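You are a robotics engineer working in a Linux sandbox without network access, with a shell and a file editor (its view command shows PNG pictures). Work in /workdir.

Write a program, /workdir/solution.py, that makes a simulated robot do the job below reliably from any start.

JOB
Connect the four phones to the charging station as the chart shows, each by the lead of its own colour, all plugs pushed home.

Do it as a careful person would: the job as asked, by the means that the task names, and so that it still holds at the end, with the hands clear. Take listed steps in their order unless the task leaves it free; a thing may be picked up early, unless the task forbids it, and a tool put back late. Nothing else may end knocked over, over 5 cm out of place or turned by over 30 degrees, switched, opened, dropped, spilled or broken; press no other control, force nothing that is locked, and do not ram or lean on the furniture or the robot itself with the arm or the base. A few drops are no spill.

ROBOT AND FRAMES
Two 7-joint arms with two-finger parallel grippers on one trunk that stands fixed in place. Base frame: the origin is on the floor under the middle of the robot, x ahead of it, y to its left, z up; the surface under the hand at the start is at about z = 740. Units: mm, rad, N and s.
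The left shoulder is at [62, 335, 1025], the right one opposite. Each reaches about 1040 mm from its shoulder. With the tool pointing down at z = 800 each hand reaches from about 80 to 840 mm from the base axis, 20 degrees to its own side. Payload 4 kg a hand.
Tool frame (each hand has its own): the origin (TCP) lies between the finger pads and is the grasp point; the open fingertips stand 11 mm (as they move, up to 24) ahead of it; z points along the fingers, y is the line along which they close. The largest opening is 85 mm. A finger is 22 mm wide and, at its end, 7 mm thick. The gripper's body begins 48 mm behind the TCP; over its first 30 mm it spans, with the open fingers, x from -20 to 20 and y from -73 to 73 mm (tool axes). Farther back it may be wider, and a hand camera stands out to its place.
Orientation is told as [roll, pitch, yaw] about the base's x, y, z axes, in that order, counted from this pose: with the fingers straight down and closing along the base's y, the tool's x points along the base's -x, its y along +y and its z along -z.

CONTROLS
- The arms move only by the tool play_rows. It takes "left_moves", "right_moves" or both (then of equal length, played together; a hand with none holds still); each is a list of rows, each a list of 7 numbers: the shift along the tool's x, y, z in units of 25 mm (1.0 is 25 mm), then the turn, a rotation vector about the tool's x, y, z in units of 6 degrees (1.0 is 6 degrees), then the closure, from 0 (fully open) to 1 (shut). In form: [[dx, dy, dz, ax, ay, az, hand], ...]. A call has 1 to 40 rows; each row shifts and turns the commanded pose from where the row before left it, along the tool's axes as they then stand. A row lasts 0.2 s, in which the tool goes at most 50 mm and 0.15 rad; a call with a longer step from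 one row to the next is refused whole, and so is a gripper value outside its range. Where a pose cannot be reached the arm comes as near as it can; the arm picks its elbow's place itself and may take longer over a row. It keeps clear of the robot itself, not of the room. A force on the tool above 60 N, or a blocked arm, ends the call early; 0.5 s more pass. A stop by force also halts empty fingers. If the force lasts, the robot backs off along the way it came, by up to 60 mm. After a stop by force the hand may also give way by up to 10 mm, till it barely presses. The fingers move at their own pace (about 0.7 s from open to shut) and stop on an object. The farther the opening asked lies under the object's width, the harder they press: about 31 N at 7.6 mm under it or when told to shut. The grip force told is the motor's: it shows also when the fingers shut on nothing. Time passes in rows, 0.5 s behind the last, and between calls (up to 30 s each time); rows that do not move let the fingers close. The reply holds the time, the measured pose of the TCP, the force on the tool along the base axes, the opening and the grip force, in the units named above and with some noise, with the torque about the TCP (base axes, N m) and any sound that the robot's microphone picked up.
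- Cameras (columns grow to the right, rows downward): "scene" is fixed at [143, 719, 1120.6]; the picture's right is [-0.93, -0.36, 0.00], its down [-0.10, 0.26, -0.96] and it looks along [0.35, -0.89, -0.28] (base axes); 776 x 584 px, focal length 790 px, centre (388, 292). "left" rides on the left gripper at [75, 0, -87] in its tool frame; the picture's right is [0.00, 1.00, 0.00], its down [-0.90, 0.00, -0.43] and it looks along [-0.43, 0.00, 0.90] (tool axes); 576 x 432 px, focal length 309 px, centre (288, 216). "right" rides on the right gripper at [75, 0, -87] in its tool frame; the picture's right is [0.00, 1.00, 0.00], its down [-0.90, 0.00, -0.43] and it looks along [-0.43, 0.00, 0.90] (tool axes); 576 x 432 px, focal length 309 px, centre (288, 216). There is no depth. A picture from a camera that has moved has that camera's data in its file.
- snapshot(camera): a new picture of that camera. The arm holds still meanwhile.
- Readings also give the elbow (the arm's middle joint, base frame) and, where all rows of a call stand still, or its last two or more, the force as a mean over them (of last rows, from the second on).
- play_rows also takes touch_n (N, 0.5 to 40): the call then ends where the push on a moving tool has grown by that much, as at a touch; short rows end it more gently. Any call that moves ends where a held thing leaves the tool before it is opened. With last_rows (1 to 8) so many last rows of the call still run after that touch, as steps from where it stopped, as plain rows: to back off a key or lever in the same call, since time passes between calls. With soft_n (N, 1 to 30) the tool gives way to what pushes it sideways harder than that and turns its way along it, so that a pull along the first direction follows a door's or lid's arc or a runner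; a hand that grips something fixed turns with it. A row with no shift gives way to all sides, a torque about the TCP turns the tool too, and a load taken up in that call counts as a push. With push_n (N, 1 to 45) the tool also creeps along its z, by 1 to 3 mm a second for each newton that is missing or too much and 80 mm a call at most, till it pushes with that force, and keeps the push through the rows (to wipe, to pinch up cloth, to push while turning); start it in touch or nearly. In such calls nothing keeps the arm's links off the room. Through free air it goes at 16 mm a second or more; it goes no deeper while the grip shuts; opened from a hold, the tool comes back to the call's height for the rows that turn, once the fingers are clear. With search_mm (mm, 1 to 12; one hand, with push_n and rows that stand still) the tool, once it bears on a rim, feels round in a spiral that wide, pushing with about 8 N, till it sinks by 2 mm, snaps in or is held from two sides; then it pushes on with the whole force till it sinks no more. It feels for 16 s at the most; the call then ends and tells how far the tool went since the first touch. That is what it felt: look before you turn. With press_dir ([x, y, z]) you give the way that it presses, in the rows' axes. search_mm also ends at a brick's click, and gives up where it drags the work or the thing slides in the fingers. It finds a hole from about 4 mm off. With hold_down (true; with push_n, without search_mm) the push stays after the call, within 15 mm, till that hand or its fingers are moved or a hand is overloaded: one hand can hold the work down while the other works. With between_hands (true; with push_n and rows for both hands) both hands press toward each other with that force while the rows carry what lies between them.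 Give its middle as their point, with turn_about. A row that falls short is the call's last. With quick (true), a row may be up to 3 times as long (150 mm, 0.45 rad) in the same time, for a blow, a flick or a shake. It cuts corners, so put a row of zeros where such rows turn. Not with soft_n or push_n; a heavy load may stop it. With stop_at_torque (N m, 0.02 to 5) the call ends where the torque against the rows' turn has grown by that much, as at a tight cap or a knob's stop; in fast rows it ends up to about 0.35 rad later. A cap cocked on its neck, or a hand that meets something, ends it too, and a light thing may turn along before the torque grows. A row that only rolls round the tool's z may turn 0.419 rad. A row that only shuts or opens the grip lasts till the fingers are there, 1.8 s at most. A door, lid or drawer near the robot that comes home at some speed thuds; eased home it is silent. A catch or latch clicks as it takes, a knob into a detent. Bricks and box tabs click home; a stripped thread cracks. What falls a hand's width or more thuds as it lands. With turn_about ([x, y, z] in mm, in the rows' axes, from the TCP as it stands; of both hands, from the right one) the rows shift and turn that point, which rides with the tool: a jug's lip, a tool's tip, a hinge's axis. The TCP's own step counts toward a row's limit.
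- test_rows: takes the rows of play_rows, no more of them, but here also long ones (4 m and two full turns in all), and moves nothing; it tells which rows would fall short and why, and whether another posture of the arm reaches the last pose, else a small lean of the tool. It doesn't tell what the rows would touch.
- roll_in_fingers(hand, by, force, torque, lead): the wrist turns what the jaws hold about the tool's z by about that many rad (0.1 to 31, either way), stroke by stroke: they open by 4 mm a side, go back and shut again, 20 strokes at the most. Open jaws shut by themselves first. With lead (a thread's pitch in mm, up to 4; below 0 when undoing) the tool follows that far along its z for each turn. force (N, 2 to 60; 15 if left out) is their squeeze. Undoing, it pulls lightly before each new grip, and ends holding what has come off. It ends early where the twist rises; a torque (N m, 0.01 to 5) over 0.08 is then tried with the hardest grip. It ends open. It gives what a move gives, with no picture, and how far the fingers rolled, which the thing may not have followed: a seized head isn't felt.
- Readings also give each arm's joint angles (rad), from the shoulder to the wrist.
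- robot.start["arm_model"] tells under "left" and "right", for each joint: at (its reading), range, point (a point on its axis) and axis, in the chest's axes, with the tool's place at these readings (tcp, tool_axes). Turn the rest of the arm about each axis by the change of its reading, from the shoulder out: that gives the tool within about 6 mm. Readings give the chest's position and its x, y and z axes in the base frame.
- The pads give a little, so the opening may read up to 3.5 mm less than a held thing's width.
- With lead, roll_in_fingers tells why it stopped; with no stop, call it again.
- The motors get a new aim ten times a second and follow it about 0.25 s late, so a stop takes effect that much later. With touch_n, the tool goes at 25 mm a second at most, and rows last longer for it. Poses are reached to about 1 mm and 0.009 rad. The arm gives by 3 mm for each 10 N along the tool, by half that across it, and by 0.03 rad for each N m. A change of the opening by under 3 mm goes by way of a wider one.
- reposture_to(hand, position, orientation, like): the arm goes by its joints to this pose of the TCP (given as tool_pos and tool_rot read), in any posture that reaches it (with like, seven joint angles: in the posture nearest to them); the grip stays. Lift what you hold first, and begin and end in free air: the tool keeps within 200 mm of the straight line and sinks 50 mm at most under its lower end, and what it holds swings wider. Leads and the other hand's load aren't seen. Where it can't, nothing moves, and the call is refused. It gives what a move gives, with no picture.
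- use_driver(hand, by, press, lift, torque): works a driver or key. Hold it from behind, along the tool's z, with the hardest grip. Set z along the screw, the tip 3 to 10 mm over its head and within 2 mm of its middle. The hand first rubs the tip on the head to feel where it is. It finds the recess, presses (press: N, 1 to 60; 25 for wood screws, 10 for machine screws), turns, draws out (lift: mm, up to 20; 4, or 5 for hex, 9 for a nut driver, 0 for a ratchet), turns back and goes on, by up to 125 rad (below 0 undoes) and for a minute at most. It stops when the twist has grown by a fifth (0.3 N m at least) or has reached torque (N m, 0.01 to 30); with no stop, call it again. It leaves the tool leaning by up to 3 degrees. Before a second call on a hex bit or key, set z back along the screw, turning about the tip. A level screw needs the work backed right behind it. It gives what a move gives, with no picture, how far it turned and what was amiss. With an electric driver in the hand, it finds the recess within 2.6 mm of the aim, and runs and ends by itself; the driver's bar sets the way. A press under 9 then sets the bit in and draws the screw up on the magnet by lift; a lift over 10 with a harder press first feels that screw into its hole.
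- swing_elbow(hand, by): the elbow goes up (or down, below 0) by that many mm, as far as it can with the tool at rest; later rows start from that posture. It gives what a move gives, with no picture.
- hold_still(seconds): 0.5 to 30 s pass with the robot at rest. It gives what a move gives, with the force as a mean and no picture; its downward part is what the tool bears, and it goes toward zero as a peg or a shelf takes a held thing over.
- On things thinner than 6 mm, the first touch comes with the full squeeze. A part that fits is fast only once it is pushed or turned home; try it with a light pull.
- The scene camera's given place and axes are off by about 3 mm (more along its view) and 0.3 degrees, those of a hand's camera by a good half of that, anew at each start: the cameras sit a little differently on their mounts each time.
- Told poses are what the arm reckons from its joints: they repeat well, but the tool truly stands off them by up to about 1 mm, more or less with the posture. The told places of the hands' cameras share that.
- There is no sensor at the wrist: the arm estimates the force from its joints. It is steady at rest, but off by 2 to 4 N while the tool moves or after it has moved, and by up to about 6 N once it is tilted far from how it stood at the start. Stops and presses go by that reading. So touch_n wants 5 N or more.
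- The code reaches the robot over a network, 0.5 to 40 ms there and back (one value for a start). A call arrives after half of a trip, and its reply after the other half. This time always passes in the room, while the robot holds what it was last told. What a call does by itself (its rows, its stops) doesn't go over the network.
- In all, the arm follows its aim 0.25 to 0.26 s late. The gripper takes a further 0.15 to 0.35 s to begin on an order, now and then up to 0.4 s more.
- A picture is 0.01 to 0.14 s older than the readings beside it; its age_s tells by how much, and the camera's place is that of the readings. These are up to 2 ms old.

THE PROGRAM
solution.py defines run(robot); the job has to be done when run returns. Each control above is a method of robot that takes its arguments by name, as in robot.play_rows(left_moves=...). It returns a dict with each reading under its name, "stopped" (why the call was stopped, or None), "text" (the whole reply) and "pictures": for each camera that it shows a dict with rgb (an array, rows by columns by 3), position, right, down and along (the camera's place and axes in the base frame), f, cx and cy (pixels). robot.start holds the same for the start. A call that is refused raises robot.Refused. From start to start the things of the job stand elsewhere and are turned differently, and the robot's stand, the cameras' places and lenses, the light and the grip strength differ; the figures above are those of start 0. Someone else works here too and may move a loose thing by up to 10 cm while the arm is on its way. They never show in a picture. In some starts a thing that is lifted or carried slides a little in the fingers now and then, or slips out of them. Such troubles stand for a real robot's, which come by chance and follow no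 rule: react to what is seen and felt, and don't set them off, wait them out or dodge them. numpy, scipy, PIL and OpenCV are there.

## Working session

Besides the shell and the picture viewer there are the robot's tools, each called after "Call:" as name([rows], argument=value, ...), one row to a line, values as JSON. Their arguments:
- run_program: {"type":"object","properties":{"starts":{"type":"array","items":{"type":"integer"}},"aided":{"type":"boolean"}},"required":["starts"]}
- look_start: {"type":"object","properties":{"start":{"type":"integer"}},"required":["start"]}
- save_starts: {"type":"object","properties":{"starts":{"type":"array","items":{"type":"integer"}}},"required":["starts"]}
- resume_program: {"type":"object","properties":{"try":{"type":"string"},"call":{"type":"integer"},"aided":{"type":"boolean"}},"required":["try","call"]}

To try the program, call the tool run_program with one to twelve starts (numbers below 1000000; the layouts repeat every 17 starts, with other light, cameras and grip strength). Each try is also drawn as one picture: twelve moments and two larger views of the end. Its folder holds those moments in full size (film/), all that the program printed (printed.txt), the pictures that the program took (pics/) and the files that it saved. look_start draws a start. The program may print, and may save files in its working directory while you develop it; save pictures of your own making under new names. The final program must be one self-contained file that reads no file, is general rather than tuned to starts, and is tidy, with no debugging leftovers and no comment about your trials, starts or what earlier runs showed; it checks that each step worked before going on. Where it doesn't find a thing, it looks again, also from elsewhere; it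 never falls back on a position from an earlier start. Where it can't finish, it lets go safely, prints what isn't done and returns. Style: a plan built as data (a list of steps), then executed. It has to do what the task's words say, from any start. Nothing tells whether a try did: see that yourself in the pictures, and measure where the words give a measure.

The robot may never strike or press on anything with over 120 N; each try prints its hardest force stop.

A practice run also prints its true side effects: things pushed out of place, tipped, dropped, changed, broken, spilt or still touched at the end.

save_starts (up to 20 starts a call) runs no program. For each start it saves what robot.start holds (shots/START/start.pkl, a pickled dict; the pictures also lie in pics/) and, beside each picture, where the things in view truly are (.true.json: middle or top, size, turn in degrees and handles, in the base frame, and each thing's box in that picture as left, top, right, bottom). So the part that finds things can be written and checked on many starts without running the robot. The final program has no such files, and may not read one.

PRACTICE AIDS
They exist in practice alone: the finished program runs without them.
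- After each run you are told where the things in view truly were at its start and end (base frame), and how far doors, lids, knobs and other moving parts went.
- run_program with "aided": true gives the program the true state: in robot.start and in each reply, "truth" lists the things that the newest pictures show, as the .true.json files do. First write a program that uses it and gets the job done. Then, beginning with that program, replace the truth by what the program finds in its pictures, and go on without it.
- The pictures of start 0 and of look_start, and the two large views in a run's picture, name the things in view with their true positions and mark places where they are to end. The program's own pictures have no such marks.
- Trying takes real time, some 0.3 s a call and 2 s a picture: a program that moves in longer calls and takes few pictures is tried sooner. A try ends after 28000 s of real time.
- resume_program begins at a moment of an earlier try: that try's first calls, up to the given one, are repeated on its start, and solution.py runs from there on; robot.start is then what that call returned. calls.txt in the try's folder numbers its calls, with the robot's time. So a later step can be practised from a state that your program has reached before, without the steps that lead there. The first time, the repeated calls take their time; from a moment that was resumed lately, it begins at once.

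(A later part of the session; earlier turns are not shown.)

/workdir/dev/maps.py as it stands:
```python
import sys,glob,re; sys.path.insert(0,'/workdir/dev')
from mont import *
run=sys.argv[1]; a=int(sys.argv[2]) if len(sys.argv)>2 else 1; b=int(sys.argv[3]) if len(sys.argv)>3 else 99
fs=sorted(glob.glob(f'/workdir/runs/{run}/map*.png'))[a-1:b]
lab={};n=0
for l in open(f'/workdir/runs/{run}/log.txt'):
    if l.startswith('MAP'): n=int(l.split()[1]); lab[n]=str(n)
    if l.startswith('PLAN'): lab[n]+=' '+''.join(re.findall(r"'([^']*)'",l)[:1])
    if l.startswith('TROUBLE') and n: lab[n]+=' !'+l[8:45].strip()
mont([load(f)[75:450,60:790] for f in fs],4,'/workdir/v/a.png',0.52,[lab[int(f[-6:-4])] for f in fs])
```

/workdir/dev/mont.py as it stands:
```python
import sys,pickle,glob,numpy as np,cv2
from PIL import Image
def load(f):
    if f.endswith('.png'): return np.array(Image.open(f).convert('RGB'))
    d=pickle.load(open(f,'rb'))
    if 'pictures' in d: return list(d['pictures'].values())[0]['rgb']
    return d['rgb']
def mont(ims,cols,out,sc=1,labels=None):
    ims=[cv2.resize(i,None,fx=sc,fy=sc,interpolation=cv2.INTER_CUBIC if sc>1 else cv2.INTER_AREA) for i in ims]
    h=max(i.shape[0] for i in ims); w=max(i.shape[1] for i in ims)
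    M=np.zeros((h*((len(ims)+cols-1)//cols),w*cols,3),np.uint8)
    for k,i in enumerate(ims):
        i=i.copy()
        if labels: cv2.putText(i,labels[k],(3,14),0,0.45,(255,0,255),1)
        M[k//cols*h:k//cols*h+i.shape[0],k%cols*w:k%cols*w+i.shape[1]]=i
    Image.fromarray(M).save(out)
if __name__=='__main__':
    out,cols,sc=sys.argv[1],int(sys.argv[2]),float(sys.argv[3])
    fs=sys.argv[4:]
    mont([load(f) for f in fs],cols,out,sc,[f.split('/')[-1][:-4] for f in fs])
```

Call:
run_program(starts=[3,6,13], aided=true)

```text
start 3: the program ran to its end; ended at 641 s after 442 calls; force stops 0; side effects: none; picture: runs/015_start3/film.png
truly, at the start (base frame, mm): red lead middle [269.0, -187.0, 742.0]; wide red plug middle [329.0, -84.0, 744.0], turned -55.0 degrees; slim red plug middle [386.0, -166.0, 743.0], turned -55.0 degrees; green lead middle [341.0, 53.0, 742.0]; wide green plug middle [451.0, 97.0, 744.0], turned -93.0 degrees; slim green plug middle [445.0, -2.0, 743.0], turned -93.0 degrees; yellow lead middle [352.0, -315.0, 742.0]; wide yellow plug middle [451.0, -249.0, 744.0], turned -81.0 degrees; slim yellow plug middle [466.0, -348.0, 743.0], turned -81.0 degrees; blue lead middle [331.0, 88.0, 743.0]; wide blue plug middle [442.0, 131.0, 744.0], turned -93.0 degrees; slim blue plug middle [436.0, 32.0, 743.0], turned -93.0 degrees; return label middle [468.0, -455.0, 815.0], turned -90.0 degrees; blue cased phone middle [546.0, -273.0, 771.0], turned -90.0 degrees; label feeder middle [516.0, -455.0, 777.0], turned -90.0 degrees; yellow cased phone middle [546.0, -193.0, 771.0], turned -90.0 degrees
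truly, at the end (base frame, mm): red lead middle [388.0, 48.0, 770.0]; wide red plug middle [467.0, -33.0, 774.0], turned 90.0 degrees; slim red plug middle [467.0, 143.0, 771.0], turned -90.0 degrees; green lead middle [367.0, -26.0, 761.0]; wide green plug middle [467.0, -97.0, 774.0], turned 90.0 degrees; slim green plug middle [467.0, 63.0, 771.0], turned -90.0 degrees; yellow lead middle [352.0, -314.0, 742.0]; wide yellow plug middle [451.0, -249.0, 744.0], turned -81.0 degrees; slim yellow plug middle [466.0, -345.0, 743.0], turned -80.0 degrees; blue lead middle [320.0, 254.0, 743.0]; wide blue plug middle [424.0, 247.0, 745.0], turned 94.0 degrees; slim blue plug middle [385.0, 180.0, 743.0], turned 29.0 degrees; return label middle [468.0, -455.0, 815.0], turned -90.0 degrees; label feeder middle [516.0, -455.0, 777.0], turned -90.0 degrees; foam-packed phone middle [320.0, -495.0, 748.0], turned 0.0 degrees; slim charger middle [320.0, -405.0, 748.0], turned 0.0 degrees
chart: red to port 2, green to port 4, yellow to port 1, blue to port 5
the wide green plug is not where it was
the wide green plug is not where it was
the wide green plug is not where it was
the fingers did not close squarely on the wide red plug
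the fingers did not close squarely on the slim yellow plug
END 4 maps 14

start 6: the program ran to its end; ended at 1339 s after 914 calls; force stops 0; side effects: none; picture: runs/015_start6/film.png
truly, at the start (base frame, mm): red lead middle [311.0, 89.0, 744.0]; wide red plug middle [407.0, 160.0, 744.0], turned -78.0 degrees; slim red plug middle [426.0, 62.0, 744.0], turned -80.0 degrees; green lead middle [322.0, 247.0, 743.0]; wide green plug middle [397.0, 341.0, 744.0], turned -62.0 degrees; slim green plug middle [439.0, 250.0, 743.0], turned -66.0 degrees; yellow lead middle [316.0, -8.0, 743.0]; wide yellow plug middle [434.0, -16.0, 744.0], turned -117.0 degrees; slim yellow plug middle [387.0, -104.0, 743.0], turned -119.0 degrees; blue lead middle [337.0, 144.0, 743.0]; wide blue plug middle [434.0, 204.0, 745.0], turned -87.0 degrees; slim blue plug middle [453.0, 107.0, 743.0], turned -84.0 degrees; red cased phone middle [596.0, 293.0, 771.0], turned -90.0 degrees; return label middle [518.0, -305.0, 815.0], turned -90.0 degrees; green cased phone middle [596.0, 213.0, 771.0], turned -90.0 degrees; blue cased phone middle [596.0, -123.0, 771.0], turned -90.0 degrees
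truly, at the end (base frame, mm): red lead middle [439.0, 195.0, 754.0]; wide red plug middle [516.0, 117.0, 775.0], turned -90.0 degrees; slim red plug middle [517.0, 292.0, 770.0], turned -85.0 degrees; green lead middle [434.0, 137.0, 758.0]; wide green plug middle [516.0, 53.0, 774.0], turned -91.0 degrees; slim green plug middle [517.0, 212.0, 771.0], turned -88.0 degrees; yellow lead middle [446.0, 46.0, 763.0]; wide yellow plug middle [516.0, 149.0, 773.0], turned 90.0 degrees; slim yellow plug middle [517.0, -43.0, 771.0], turned -90.0 degrees; blue lead middle [394.0, -29.0, 752.0]; wide blue plug middle [516.0, 21.0, 775.0], turned -90.0 degrees; slim blue plug middle [477.0, -113.0, 745.0], turned -100.0 degrees; return label middle [518.0, -305.0, 815.0], turned -90.0 degrees; teal mailer left back ear middle [474.0, -526.0, 741.0], turned to 0.0 degrees (shut 90.0, open 0.0); teal mailer left wall top middle [397.0, -482.0, 741.0], turned to -0.0 degrees (shut 90.0, open 0.0); teal mailer left inner wall middle [397.0, -450.0, 741.0], turned to -0.0 degrees (shut 90.0, open 0.0)
truly, parts that move: teal mailer left inner wall turns from 90 (shut) to 0 (open) degrees: -0 at the start, -0 to -0 on the way, -0 at the end; teal mailer left lid wing turns from 90 (shut) to 0 (open) degrees: 0 at the start, 0 to 0 on the way, 0 at the end; teal mailer left back ear turns from 90 (shut) to 0 (open) degrees: 0 at the start, 0 to 0 on the way, 0 at the end; teal mailer left wall top turns from 90 (shut) to 0 (open) degrees: -0 at the start, -0 to -0 on the way, -0 at the end
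chart: red to port 2, green to port 4, yellow to port 1, blue to port 5
the slim yellow plug did not go in
the fingers did not close squarely on the slim yellow plug
the slim blue plug did not go in
the slim blue plug did not go in
the slim blue plug did not go in
END 7 maps 22

start 13: the program ran to its end; ended at 1013 s after 685 calls; force stops 0; side effects: none; picture: runs/015_start13/film.png
truly, at the start (base frame, mm): red lead middle [382.0, -9.0, 743.0]; wide red plug middle [497.0, 22.0, 744.0], turned -100.0 degrees; slim red plug middle [479.0, -77.0, 743.0], turned -100.0 degrees; green lead middle [495.0, 351.0, 742.0]; wide green plug middle [613.0, 336.0, 744.0], turned -122.0 degrees; slim green plug middle [560.0, 252.0, 743.0], turned -122.0 degrees; yellow lead middle [309.0, -95.0, 741.0]; wide yellow plug middle [395.0, -13.0, 744.0], turned -71.0 degrees; slim yellow plug middle [427.0, -107.0, 743.0], turned -71.0 degrees; blue lead middle [431.0, 156.0, 742.0]; wide blue plug middle [536.0, 211.0, 744.0], turned -87.0 degrees; slim blue plug middle [541.0, 111.0, 743.0], turned -87.0 degrees; red cased phone middle [646.0, 243.0, 771.0], turned -90.0 degrees; green cased phone middle [646.0, 163.0, 771.0], turned -90.0 degrees; yellow cased phone middle [646.0, -93.0, 771.0], turned -90.0 degrees; return label middle [568.0, -355.0, 815.0], turned -90.0 degrees
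truly, at the end (base frame, mm): red lead middle [490.0, 175.0, 755.0]; wide red plug middle [566.0, 68.0, 774.0], turned -92.0 degrees; slim red plug middle [567.0, 242.0, 771.0], turned -88.0 degrees; green lead middle [453.0, 66.0, 757.0]; wide green plug middle [517.0, 84.0, 748.0], turned 156.0 degrees; slim green plug middle [519.0, 162.0, 746.0], turned -100.0 degrees; yellow lead middle [467.0, 4.0, 755.0]; wide yellow plug middle [567.0, 99.0, 774.0], turned -90.0 degrees; slim yellow plug middle [565.0, -93.0, 771.0], turned -90.0 degrees; blue lead middle [406.0, -242.0, 745.0]; wide blue plug middle [499.0, -186.0, 746.0], turned -77.0 degrees; slim blue plug middle [524.0, -251.0, 745.0], turned -85.0 degrees; return label middle [568.0, -355.0, 815.0], turned -90.0 degrees; teal mailer left inner wall middle [447.0, -500.0, 741.0], turned to -0.0 degrees (shut 90.0, open 0.0); foam-packed phone middle [420.0, -395.0, 748.0], turned 0.0 degrees; teal mailer left wall top middle [447.0, -531.0, 741.0], turned to -0.0 degrees (shut 90.0, open 0.0)
truly, parts that move: teal mailer left inner wall turns from 90 (shut) to 0 (open) degrees: -0 at the start, -0 to -0 on the way, -0 at the end; teal mailer left wall top turns from 90 (shut) to 0 (open) degrees: -0 at the start, -0 to -0 on the way, -0 at the end
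chart: red to port 2, green to port 4, yellow to port 1, blue to port 5
the fingers missed the green cable
the fingers did not close squarely on the wide green plug
the slim green plug is not where it was
the fingers missed the green cable
the slim green plug did not go in
END 4 maps 20
```

```bash
cd /workdir; cat > dev/lg.sh <<'E'
#!/bin/sh
grep -vE "^    go|LOOK|^TRUE|^MAP|home\?|^socket|^   cost" /workdir/runs/$1/log.txt | sed -E "s/([0-9]\.[0-9])[0-9]+/\1/g; s/^PLAN \['([^']*)'.*/PLAN \1/; s/[',]//g; s/ +/ /g" | awk '/^PLAN/{printf "\n%d ",++n} {printf "%s |",$0}' | sed -E 's/fit \[[^]]*\]/fit/; s/PLAN //; s/press short/P/g; s/height/h/; s/width/w/; s/socket/so/g; s/slide/sl/g'| cut -c1-${2:-200}; echo
E
sh dev/lg.sh 015_start3; python3 dev/maps.py 015_start3; cp v/a.png v/b.png; sh dev/lg.sh 015_start6; python3 dev/maps.py 015_start6; cp v/a.png v/c.png; sh dev/lg.sh 015_start13; python3 dev/maps.py 015_start13; grep "NOT OK" runs/015_*/log.txt | cut -c1-300
```

```text
1 lay sg@278 | fit [-33.3 62.8 3.9 -0.0 0. ] 0.8 14.2 | ends [-14. 13.4] h 21.8 w 12.0 |
2 lay wr@-96 | fit [-149.1 -21.1 2.9 0.6 0. ] 0.8 21.8 | ends [-17.2 12.4] h 20.2 w 16.0 |
3 bri sg@48 | fit [-78.2 292.2 2.4 0.6 0. ] 0.8 21.8 | ends [-12.8 12.4] h 21.7 w 12.0 | sl [1. 0.8] so [0. 0.3 0. ] 0.7 | P -1.1 True |
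4 plu wg |TROUBLE the wide green plug is not where it was |
5 plu wg |TROUBLE the wide green plug is not where it was |
6 plu wg |TROUBLE the wide green plug is not where it was |
7 lif wg@48 | pinch [-140.2 74.8] -0.6 -0.0 62.0 |
8 plu wg | fit [-93.5 48.9 2.9 -0.1 0. ] 0.8 21.8 | ends [-16.4 13. ] h 21.0 w 16.0 | sl [0.4 0.8] so [ 0. -0.3 0. ] 0.7 | P -0.4 True |
9 lay wb@278 | fit [-38.1 221.5 6.8 0.0 0. ] 0.8 21.8 | ends [-15.6 15.4] h 21.4 w 16.0 |
10 bri sr@172 | fit [-89.2 -75.7 3.6 0.4 0. ] 0.8 21.8 | ends [-14.6 12.2] h 21.7 w 12.0 | sl [0. 0.] so [0.9 0.6 0. ] 0.8 | P -0.6 True |
11 plu wr | fit [-135.4 165.4 6.5 0.0 0. ] 0.8 21.8 | ends [-14.4 17.2] h 21.7 w 18.1 |TROUBLE the fingers did not close squarely on the wide red plug |
12 lif wr@172 | pinch [-177.1 174.0] -0.5 -0.4 62.0 |
13 plu wr | fit [-100.3 150.5 2.4 -0.3 0. ] 0.8 21.8 | ends [-17.6 12. ] h 20.3 w 16.0 | sl [0.4 0.6] so [-0.9 0. 0. ] 0.7 | P -0.5 True |
14 bri sy@-70 | fit [ -11.8 -283.3 3.2 0.1 0. ] 0.9 21.8 | ends [-15. 18.] h 27.0 w 0.0 |TROUBLE the fingers did not close squarely on the slim yellow plug |


1 lay sy@-250 | fit [-140.7 -187.1 3.2 -0.5 0. ] 0.8 21.8 | ends [-15.6 11.6] h 21.4 w 12.1 |
2 lay wr@-74 | fit [-109.3 71.1 4.9 1.3 0. ] 0.8 21.8 | ends [-15.6 14. ] h 20.9 w 16.3 |
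3 lay wg@278 | fit [-131.8 253.9 4.2 0.4 0. ] 0.8 21.8 | ends [-16.2 13.6] h 20.3 w 16.0 |
4 lay wb@-228 | fit [-37.1 233.0 4.9 -0.0 0. ] 0.8 21.8 | ends [-16.2 14. ] h 20.6 w 16.0 |
5 lay sg@278 | fit [-88.0 196.3 3.6 -0.1 0. ] 0.8 21.8 | ends [-14.2 13. ] h 21.4 w 12.1 |
6 bri wr@120 | fit [ -55.9 -110.2 5.4 -0.3 0. ] 0.9 21.8 | ends [-15. 14.] h 20.9 w 16.0 | sl [0.4 0.2] so [-0.9 -0.3 0. ] 0.9 | P -0.7 True |
7 plu sr | fit [-79.3 113.9 3.4 1.2 0. ] 0.8 21.8 | ends [-14.4 12.6] h 21.4 w 12.1 | sl [-3. -2.] so [0.3 0. 0. ] 0.9 | P 0.9 True |
8 bri sb@-135 | fit [-106.6 -136.3 3.0 1.2 0. ] 0.8 21.8 | ends [-14.6 12.4] h 21.4 w 12.1 | sl [-0.8 -1. ] so [ 0. -0.3 0. ] 0.5 | P 5.5 False | sl [-0.4 -0.8] so [ 0.6 -0.6 0. ] 0.6 | P 5.8 False | 
9 lif wy@36 | pinch [-221.6 -274.9] -1.4 -1.5 206.0 |
10 lif wb@-140 | pinch [-237.3 -34.3] -1.1 -1.3 206.0 |
11 lay sb@-250 | fit [ -58.4 -181.5 4.8 -0.0 0. ] 0.9 21.8 | ends [-15.6 12.8] h 21.3 w 12.1 |
12 bri wg@0 | fit [-87.0 239.2 4.6 -0.7 0. ] 0.9 21.8 | ends [-15.2 14.2] h 20.7 w 16.0 | sl [0.6 1. ] so [-0.6 0. 0. ] 0.8 | P 7.5 False | sl [0.6 1. ] so [-0.6 0. 0. ] 0.9 | P -0.9 True |
13 plu sg | fit [-87.2 -10.1 3.7 1.1 0. ] 0.9 21.8 | ends [-19. 12.8] h 21.5 w 12.1 | sl [ 5.6 -0.4] so [ 0. -0.3 0. ] 0.8 | P -1.1 True |
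14 bri sy@-70 | fit [-112.3 -70.9 4.8 0.8 0. ] 0.8 21.8 | ends [-9. 12.6] h 21.0 w 12.1 | sl [-2.6 -0.2] so [-0.3 0. 0. ] 0.8 | P 3.4 False | sl [-2.8 -0.6] so [-0.3 0.3 0. ] 0.8 | P 3.9 False | sl [-
15 bri wy@-70 | fit [-173.0 -54.2 7.6 1.0 0. ] 0.8 21.8 | ends [-18.2 12.2] h 20.7 w 16.0 | sl [-0.6 0. ] so [-0.3 -0.3 0. ] 0.9 | P 0.0 True |
16 plu sy | fit [-131.8 -86.3 8.3 -1.8 0. ] 0.9 21.8 | ends [-17. 11.2] h 21.8 w 13.3 |TROUBLE the fingers did not close squarely on the slim yellow plug |
17 lif sy@-70 | pinch [-122.4 -39.1] 1.6 3.4 62.0 |
18 plu sy | fit [-84.7 -61.9 4.2 0.2 0. ] 0.8 21.8 | ends [-14.6 12.4] h 21.3 w 12.1 | sl [0.8 0. ] so [0. 0.6 0. ] 0.6 | P -0.7 True |
19 bri wb@-179 | fit [ -75.4 -224.3 4.8 0.0 0. ] 0.9 21.8 | ends [-15.8 12.8] h 20.7 w 16.0 | sl [1. 1.2] so [-0.3 -0.3 0. ] 0.6 | P -1.3 True |
20 plu sb | fit [ -95.1 -181.1 4.4 -0.3 0. ] 0.8 21.8 | ends [-13.2 12. ] h 21.3 w 12.4 | sl [1.4 0.6] so None 0.1 | P 5.7 False | sl [1.6 0.8] so None 0.2 | P 5.0 False | sl [1.4 0.6] so None 0.1 | P
21 plu sb | fit [ -50.9 -207.7 4.5 -0.3 0. ] 0.9 21.8 | ends [-13.4 11.8] h 21.1 w 12.1 | sl [1.6 0.6] so None 0.2 | P 4.4 False | sl [1.8 0.8] so None 0.2 | P 4.5 False | sl [1.6 0.6] so [3.9 2.1 0. 
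22 plu sb | fit [ -50.3 -207.6 4.6 -0.3 0. ] 0.9 21.8 | ends [-12.8 12. ] h 21.4 w 12.1 | sl [1.4 0.8] so None 0.2 | P 4.3 False | sl [1.6 0.8] so None 0.2 | P 4.3 False | sl [1.2 0.6] so None 0.2 | P


1 lay wr@-250 | fit [-83.2 -12.8 3.6 -0.1 0. ] 0.8 21.8 | ends [-17.6 12. ] h 21.2 w 16.1 |
2 lay wb@-52 | fit [-43.5 175.5 3.2 0.0 0. ] 0.8 21.8 | ends [-18. 11.6] h 20.7 w 16.1 |
3 lay wg@278 | fit [ 34.2 303.6 1.9 -0.5 0. ] 0.7 21.8 | ends [-17.4 12. ] h 20.1 w 16.1 |
4 bri wr@84 | fit [ -57.3 -285.9 4.5 -0.4 0. ] 0.9 21.8 | ends [-16.2 11.8] h 20.6 w 16.1 | sl [0. 0.2] so [-1.2 -0.3 0. ] 0.7 | P -0.2 True |
5 lif sr@119 | pinch [-178.3 -17.0] -0.7 -0.0 92.0 |
6 plu sr | fit [-76.9 93.9 2.9 0.4 0. ] 0.8 21.8 | ends [-15.4 11.2] h 20.9 w 12.0 | sl [0.6 0. ] so [-0.6 0.3 0. ] 0.8 | P -1.0 True |
7 lay sb@-250 | fit [-103.6 -1.3 2.9 1.3 0. ] 0.8 21.8 | ends [-15.6 11.2] h 21.1 w 12.0 |
8 bri sy@-32 | fit [-152.5 -143.8 3.6 0.3 0. ] 0.9 21.8 | ends [-15. 12.4] h 21.3 w 12.0 | sl [0.6 0. ] so [-0.6 0.3 0. ] 0.6 | P 5.3 False | sl [ 0.4 -0.2] so [-0.9 0.3 0. ] 0.7 | P 5.3 False | sl [ 
9 plu wy | fit [-125.4 -77.7 3.6 0.7 0. ] 0.9 21.8 | ends [-17.2 12.4] h 20.7 w 16.1 | sl [0.6 1.6] so [-0.3 0. 0. ] 0.8 | P -0.9 True |
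10 bri sg@-15 | fit [-85.3 239.7 2.5 -0.0 0. ] 0.8 21.8 | ends [-15.4 11.8] h 21.2 w 12.0 | sl [0.6 0. ] so [-0.3 -0.3 0. ] 0.8 | P -0.9 True |
11 lif wg@-15 | pinch [-99.3 141.7] -0.8 0.1 62.0 |
12 lif wg@-15 | pinch [-115.9 -1.1] 0.1 0.0 62.0 |
13 lif wg@-15 | pinch [-107.7 11.3] -0.3 -0.3 62.0 |
14 lif wg@-15 | pinch [-118.8 7.9 ] -0.3 -0.1 62.0 |
15 lif wg@-15 | pinch [-105.7 -28.1] 0.2 -0.3 62.0 |
16 lif wg@-15 | pinch [-123.7 5.5] 1.5 1.2 152.0 |TROUBLE the fingers missed the green cable |
17 bri wg@0 | fit [-45.1 110.3 -2.6 0.4 0. ] 0.6 4.6 | ends [-15. 9.2] h 20.8 w 12.7 |TROUBLE the fingers did not close squarely on the wide green plug |
18 bri sg@-15 |TROUBLE the slim green plug is not where it was |
19 lif sg@278 | pinch [-112.2 -51.0] -0.4 -0.8 206.0 |TROUBLE the fingers missed the green cable |
20 bri sg@-15 | fit [-45.3 113.4 4.3 0.2 0. ] 0.8 21.8 | ends [-12.6 13.2] h 21.3 w 12.7 | sl [ 0.6 -0.6] so [-0.3 -0.6 0. ] 0.8 | P 3.8 False | sl [ 0.2 -1. ] so [ 0. -0.3 0. ] 0.7 | P 4.2 False | sl

runs/015_start13/log.txt:    go r t=86.1 [   5. -215.  464.    0.    0.    0.] err [-21.77  26.04   1.7   -4.57  -1.9    0.9 ] F [-1.0, -2.1, 0.7] w 16.1  q [ 0.3  0.6 -0.1  0.4  0.1  2.   2.7] NOT OK None['right hand out of reach, approached as far as the arm can']
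runs/015_start13/log.txt:    go l t=139.1 [-20.93  76.17 464.     0.05   0.     0.  ] err [  1.     0.16 -13.2   -0.28  -0.2    0.  ] F [0.0, 0.4, -0.1] w 16.1  q [ 0.4  0.7 -0.1  0.4  0.1  2.1  2.7] NOT OK None['left hand out of reach, approached as far as the arm can']
runs/015_start13/log.txt:    go l t=140.0 [  5. -17. 464.   0.   0.   0.] err [-21.98  83.35  -9.4    5.38  -2.3   -1.2 ] F [-0.1, -0.3, -0.3] w 16.1  q [ 0.4  0.7 -0.2  0.4  0.1  2.   2.6] NOT OK None['left hand out of reach, approached as far as the arm can']
runs/015_start13/log.txt:    go l t=143.9 [-113.  -17.  224.    0.    0.    0.] err [100.61  63.57 220.7    3.48  -2.1   -1.2 ] F [0.5, -1.1, 0.1] w 16.1  q [ 0.5  0.7 -0.   0.3  0.   2.1  2.7] NOT OK None['left hand out of reach, approached as far as the arm can']
runs/015_start13/log.txt:    go l t=189.5 [ -5.62 209.01 464.    -0.57   0.     0.  ] err [  0.46  -0.11 -46.7    0.05  -0.2    0.2 ] F [1.2, -1.4, -0.4] w 16.1  q [-0.2  0.8 -1.5  0.8  1.   2.1  3.1] NOT OK None['left hand out of reach, approached as far as the arm can']
runs/015_start13/log.txt:    go r t=246.0 [-10.   84.7 464.    0.    0.    0. ] err [ -43.77 -199.11   -0.5   -25.17   -0.5     0.5 ] F [0.7, -1.2, -0.1] w 16.1  q [ 0.5  0.6 -0.   0.5  0.   2.   2.4] NOT OK None['right hand out of reach, approached as far as the arm can']
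runs/015_start13/log.txt:    go r t=249.5 [-128.    84.7  224.     0.     0.     0. ] err [  76.72 -188.11  235.2   -23.97   -0.7     0.7 ] F [-1.2, -1.4, -0.1] w 16.1  q [ 0.5  0.6 -0.   0.4  0.   2.1  2.4] NOT OK None['right hand out of reach, approached as far as the arm can']
runs/015_start13/log.txt:    go r t=380.0 [-68.05 -40.77 364.     1.31   0.     0.  ] err [-12.64  11.02 -79.7   -0.33  -0.3   -0.5 ] F [0.1, -0.9, 0.1] w 12.0  q [ 0.2  1.2 -1.9  1.1  1.4  2.   3.1] NOT OK None['right hand out of reach, approached as far as the arm can']
runs/015_start13/log.txt:    go r t=381.0 [-68.05 -40.77 464.     1.31   0.     0.  ] err [ -12.73   10.12 -172.4    -0.53   -0.3    -0.5 ] F [2.1, -0.8, -1.5] w 12.0  q [ 0.2  1.2 -1.9  1.1  1.4  2.1  3.1] NOT OK None['right hand out of reach, approached as far as the arm can']
runs/015_start13/log.txt:    go r t=386.1 [   5. -215.  464.    0.    0.    0.] err [ -7.15  13.06 -11.9    9.33  -0.7    0.4 ] F [0.8, -3.2, -0.5] w 12.0  q [ 0.2  0.7 -0.3  0.4  0.2  2.   2.9] NOT OK None['right hand out of reach, approached as far as the arm can']
runs/015_start13/log.txt:    go r t=439.0 [-10.   -32.18 464.     0.     0.     0.  ] err [-91.77  -8.29  -0.9   18.83  -0.9    0.2 ] F [0.2, -3.1, -0.5] w 12.0  q [ 0.7  0.6 -0.   0.5  0.   2.   2.7] NOT OK None['right hand out of reach, approached as far as the arm can']
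runs/015_start13/log.txt:    go r t=442.7 [-128.    -32.18  224.      0.      0.      0.  ] err [ 45.53  -8.16 228.8   14.63  -0.9    0.  ] F [-1.8, -0.4, 0.5] w 12.0  q [ 0.6  0.7 -0.   0.4  0.   2.1  2.6] NOT OK None['right hand out of reach, approached as far as the arm can']
runs/015_start13/log.txt:    go l t=563.0 [ 15.   -15.98 464.     0.     0.     0.  ] err [-25.26 160.96  -1.2   -0.02  -0.4   -0.3 ] F [0.5, 0.2, 1.3] w 12.0  q [ 0.3  0.6 -0.   0.5  0.   2.1  2.9] NOT OK None['left hand out of reach, approached as far as the arm can']
runs/015_start13/log.txt:    go l t=567.0 [-103.    -15.98  224.      0.      0.      0.  ] err [ 98.85 116.39 226.9   -0.52  -1.4   -0.5 ] F [0.2, -0.9, 0.1] w 12.0  q [ 0.4  0.7 -0.   0.4  0.   2.   2.8] NOT OK None['left hand out of reach, approached as far as the arm can']
runs/015_start13/log.txt:    go l t=937.4 [  2.07  55.93 464.     0.29   0.     0.  ] err [ -1.91   1.5  -21.7   -0.61  -3.    -2.3 ] F [1.9, -2.1, 1.6] w 13.2  q [ 0.4  0.7 -0.2  0.3  0.1  2.   2.4] NOT OK None['left hand out of reach, approached as far as the arm can']
runs/015_start13/log.txt:    go l t=938.3 [ 15.   -15.98 464.     0.     0.     0.  ] err [-13.39  64.12 -16.8   25.08  -4.3   -4.  ] F [1.1, -1.5, 0.6] w 13.2  q [ 0.4  0.7 -0.2  0.3  0.1  2.   2.4] NOT OK None['left hand out of reach, approached as far as the arm can']
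runs/015_start13/log.txt:    go l t=941.8 [-103.    -15.98  224.      0.      0.      0.  ] err [105.65  54.02 216.8   21.28  -4.7   -3.3 ] F [1.9, -1.9, 0.5] w 12.7  q [ 0.5  0.8 -0.   0.3  0.   2.   2.5] NOT OK None['left hand out of reach, approached as far as the arm can']
runs/015_start3/log.txt:    go l t=206.8 [-10.    48.13 464.     0.     0.     0.  ] err [-3.06  8.24 -0.7   2.69 -0.2  -0.3 ] F [1.4, 0.4, -2.0] w 12.0  q [ 0.7  0.6 -0.   0.5  0.   2.1  2.4] NOT OK None['left hand out of reach, approached as far as the arm can']
runs/015_start3/log.txt:    go l t=459.2 [-48.99 -91.51 464.     0.46   0.     0.  ] err [ -1.36   0.72 -82.3   -0.09   0.2    0.  ] F [2.2, 0.3, -2.3] w 12.0  q [ 0.9  0.9 -0.4  0.2  0.4  2.1  1.7] NOT OK None['left hand out of reach, approached as far as the arm can']
runs/015_start6/log.txt:    go l t=155.6 [ -60.62 -156.12  464.      1.32    0.      0.  ] err [ -1.31   0.83 -29.6    0.13   0.9   -1.7 ] F [0.1, 1.3, -0.8] w 16.0  q [ 0.8  0.8 -0.2  0.3  0.1  2.1  1. ] NOT OK None['left hand out of reach, approached as far as the arm can']
runs/015_start6/log.txt:    go l t=157.6 [  5. -39. 464.   0.   0.   0.] err [-33.59 -57.58 -13.3   66.56   0.    -2.9 ] F [-1.4, 2.1, -1.4] w 16.0  q [ 0.7  0.7  0.1  0.4 -0.1  2.1  1.8] NOT OK None['left hand out of reach, approached as far as the arm can']
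runs/015_start6/log.txt:    go l t=271.0 [   5. -193.  464.    0.    0.    0.] err [-31.67 146.52  -0.8   -4.44  -0.7   -0.3 ] F [-0.8, 3.3, -1.8] w 16.0  q [ 0.6  0.6 -0.   0.5  0.   2.   2.6] NOT OK None['left hand out of reach, approached as far as the arm can']
runs/015_start6/log.txt:    go l t=274.5 [-113. -193.  224.    0.    0.    0.] err [ 89.   134.41 234.2   -3.74  -0.9   -0.5 ] F [-1.2, 0.9, -0.1] w 16.0  q [ 0.6  0.6 -0.   0.4  0.   2.   2.6] NOT OK None['left hand out of reach, approached as far as the arm can']
runs/015_start6/log.txt:    go r t=468.8 [ -64.42 -209.3   464.      1.21    0.      0.  ] err [ -0.93   0.67 -78.3   -0.51   0.    -0.2 ] F [1.7, -1.6, -2.1] w 12.1  q [-0.1  0.9 -1.9  1.2  1.   2.1  3.1] NOT OK None['right hand out of reach, approached as far as the arm can']
runs/015_start6/log.txt:    go r t=472.7 [ -10.   -135.95  464.      0.      0.      0.  ] err [-1.87 -2.39 -2.1   3.06 -0.9   0.4 ] F [1.8, -0.8, -3.1] w 12.1  q [ 0.5  0.6 -0.   0.4  0.   2.1  2.6] NOT OK None['right hand out of reach, approached as far as the arm can']
runs/015_start6/log.txt:    go l t=712.1 [-58.16 263.53 464.    -0.76   0.     0.  ] err [ -0.48  -0.53 -63.     0.02  -0.3    0.  ] F [0.4, 3.6, -0.1] w 16.0  q [-0.7  0.9 -2.   1.3  0.9  2.   3.1] NOT OK None['left hand out of reach, approached as far as the arm can']
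runs/015_start6/log.txt:    go l t=816.7 [-10.   -70.91 464.     0.     0.     0.  ] err [-57.21 -30.68  -0.9   58.46  -0.2   -0.5 ] F [-2.9, 1.5, 1.3] w 12.1  q [ 0.7  0.6 -0.   0.4  0.   2.1  1.8] NOT OK None['left hand out of reach, approached as far as the arm can']
runs/015_start6/log.txt:    go l t=908.5 [-10.   -70.91 464.     0.     0.     0.  ] err [-21.    12.33   1.5   53.76  -0.5   -1.7 ] F [-1.9, 0.4, -0.4] w 16.0  q [ 0.6  0.6  0.1  0.4 -0.1  2.1  2. ] NOT OK None['left hand out of reach, approached as far as the arm can']
```

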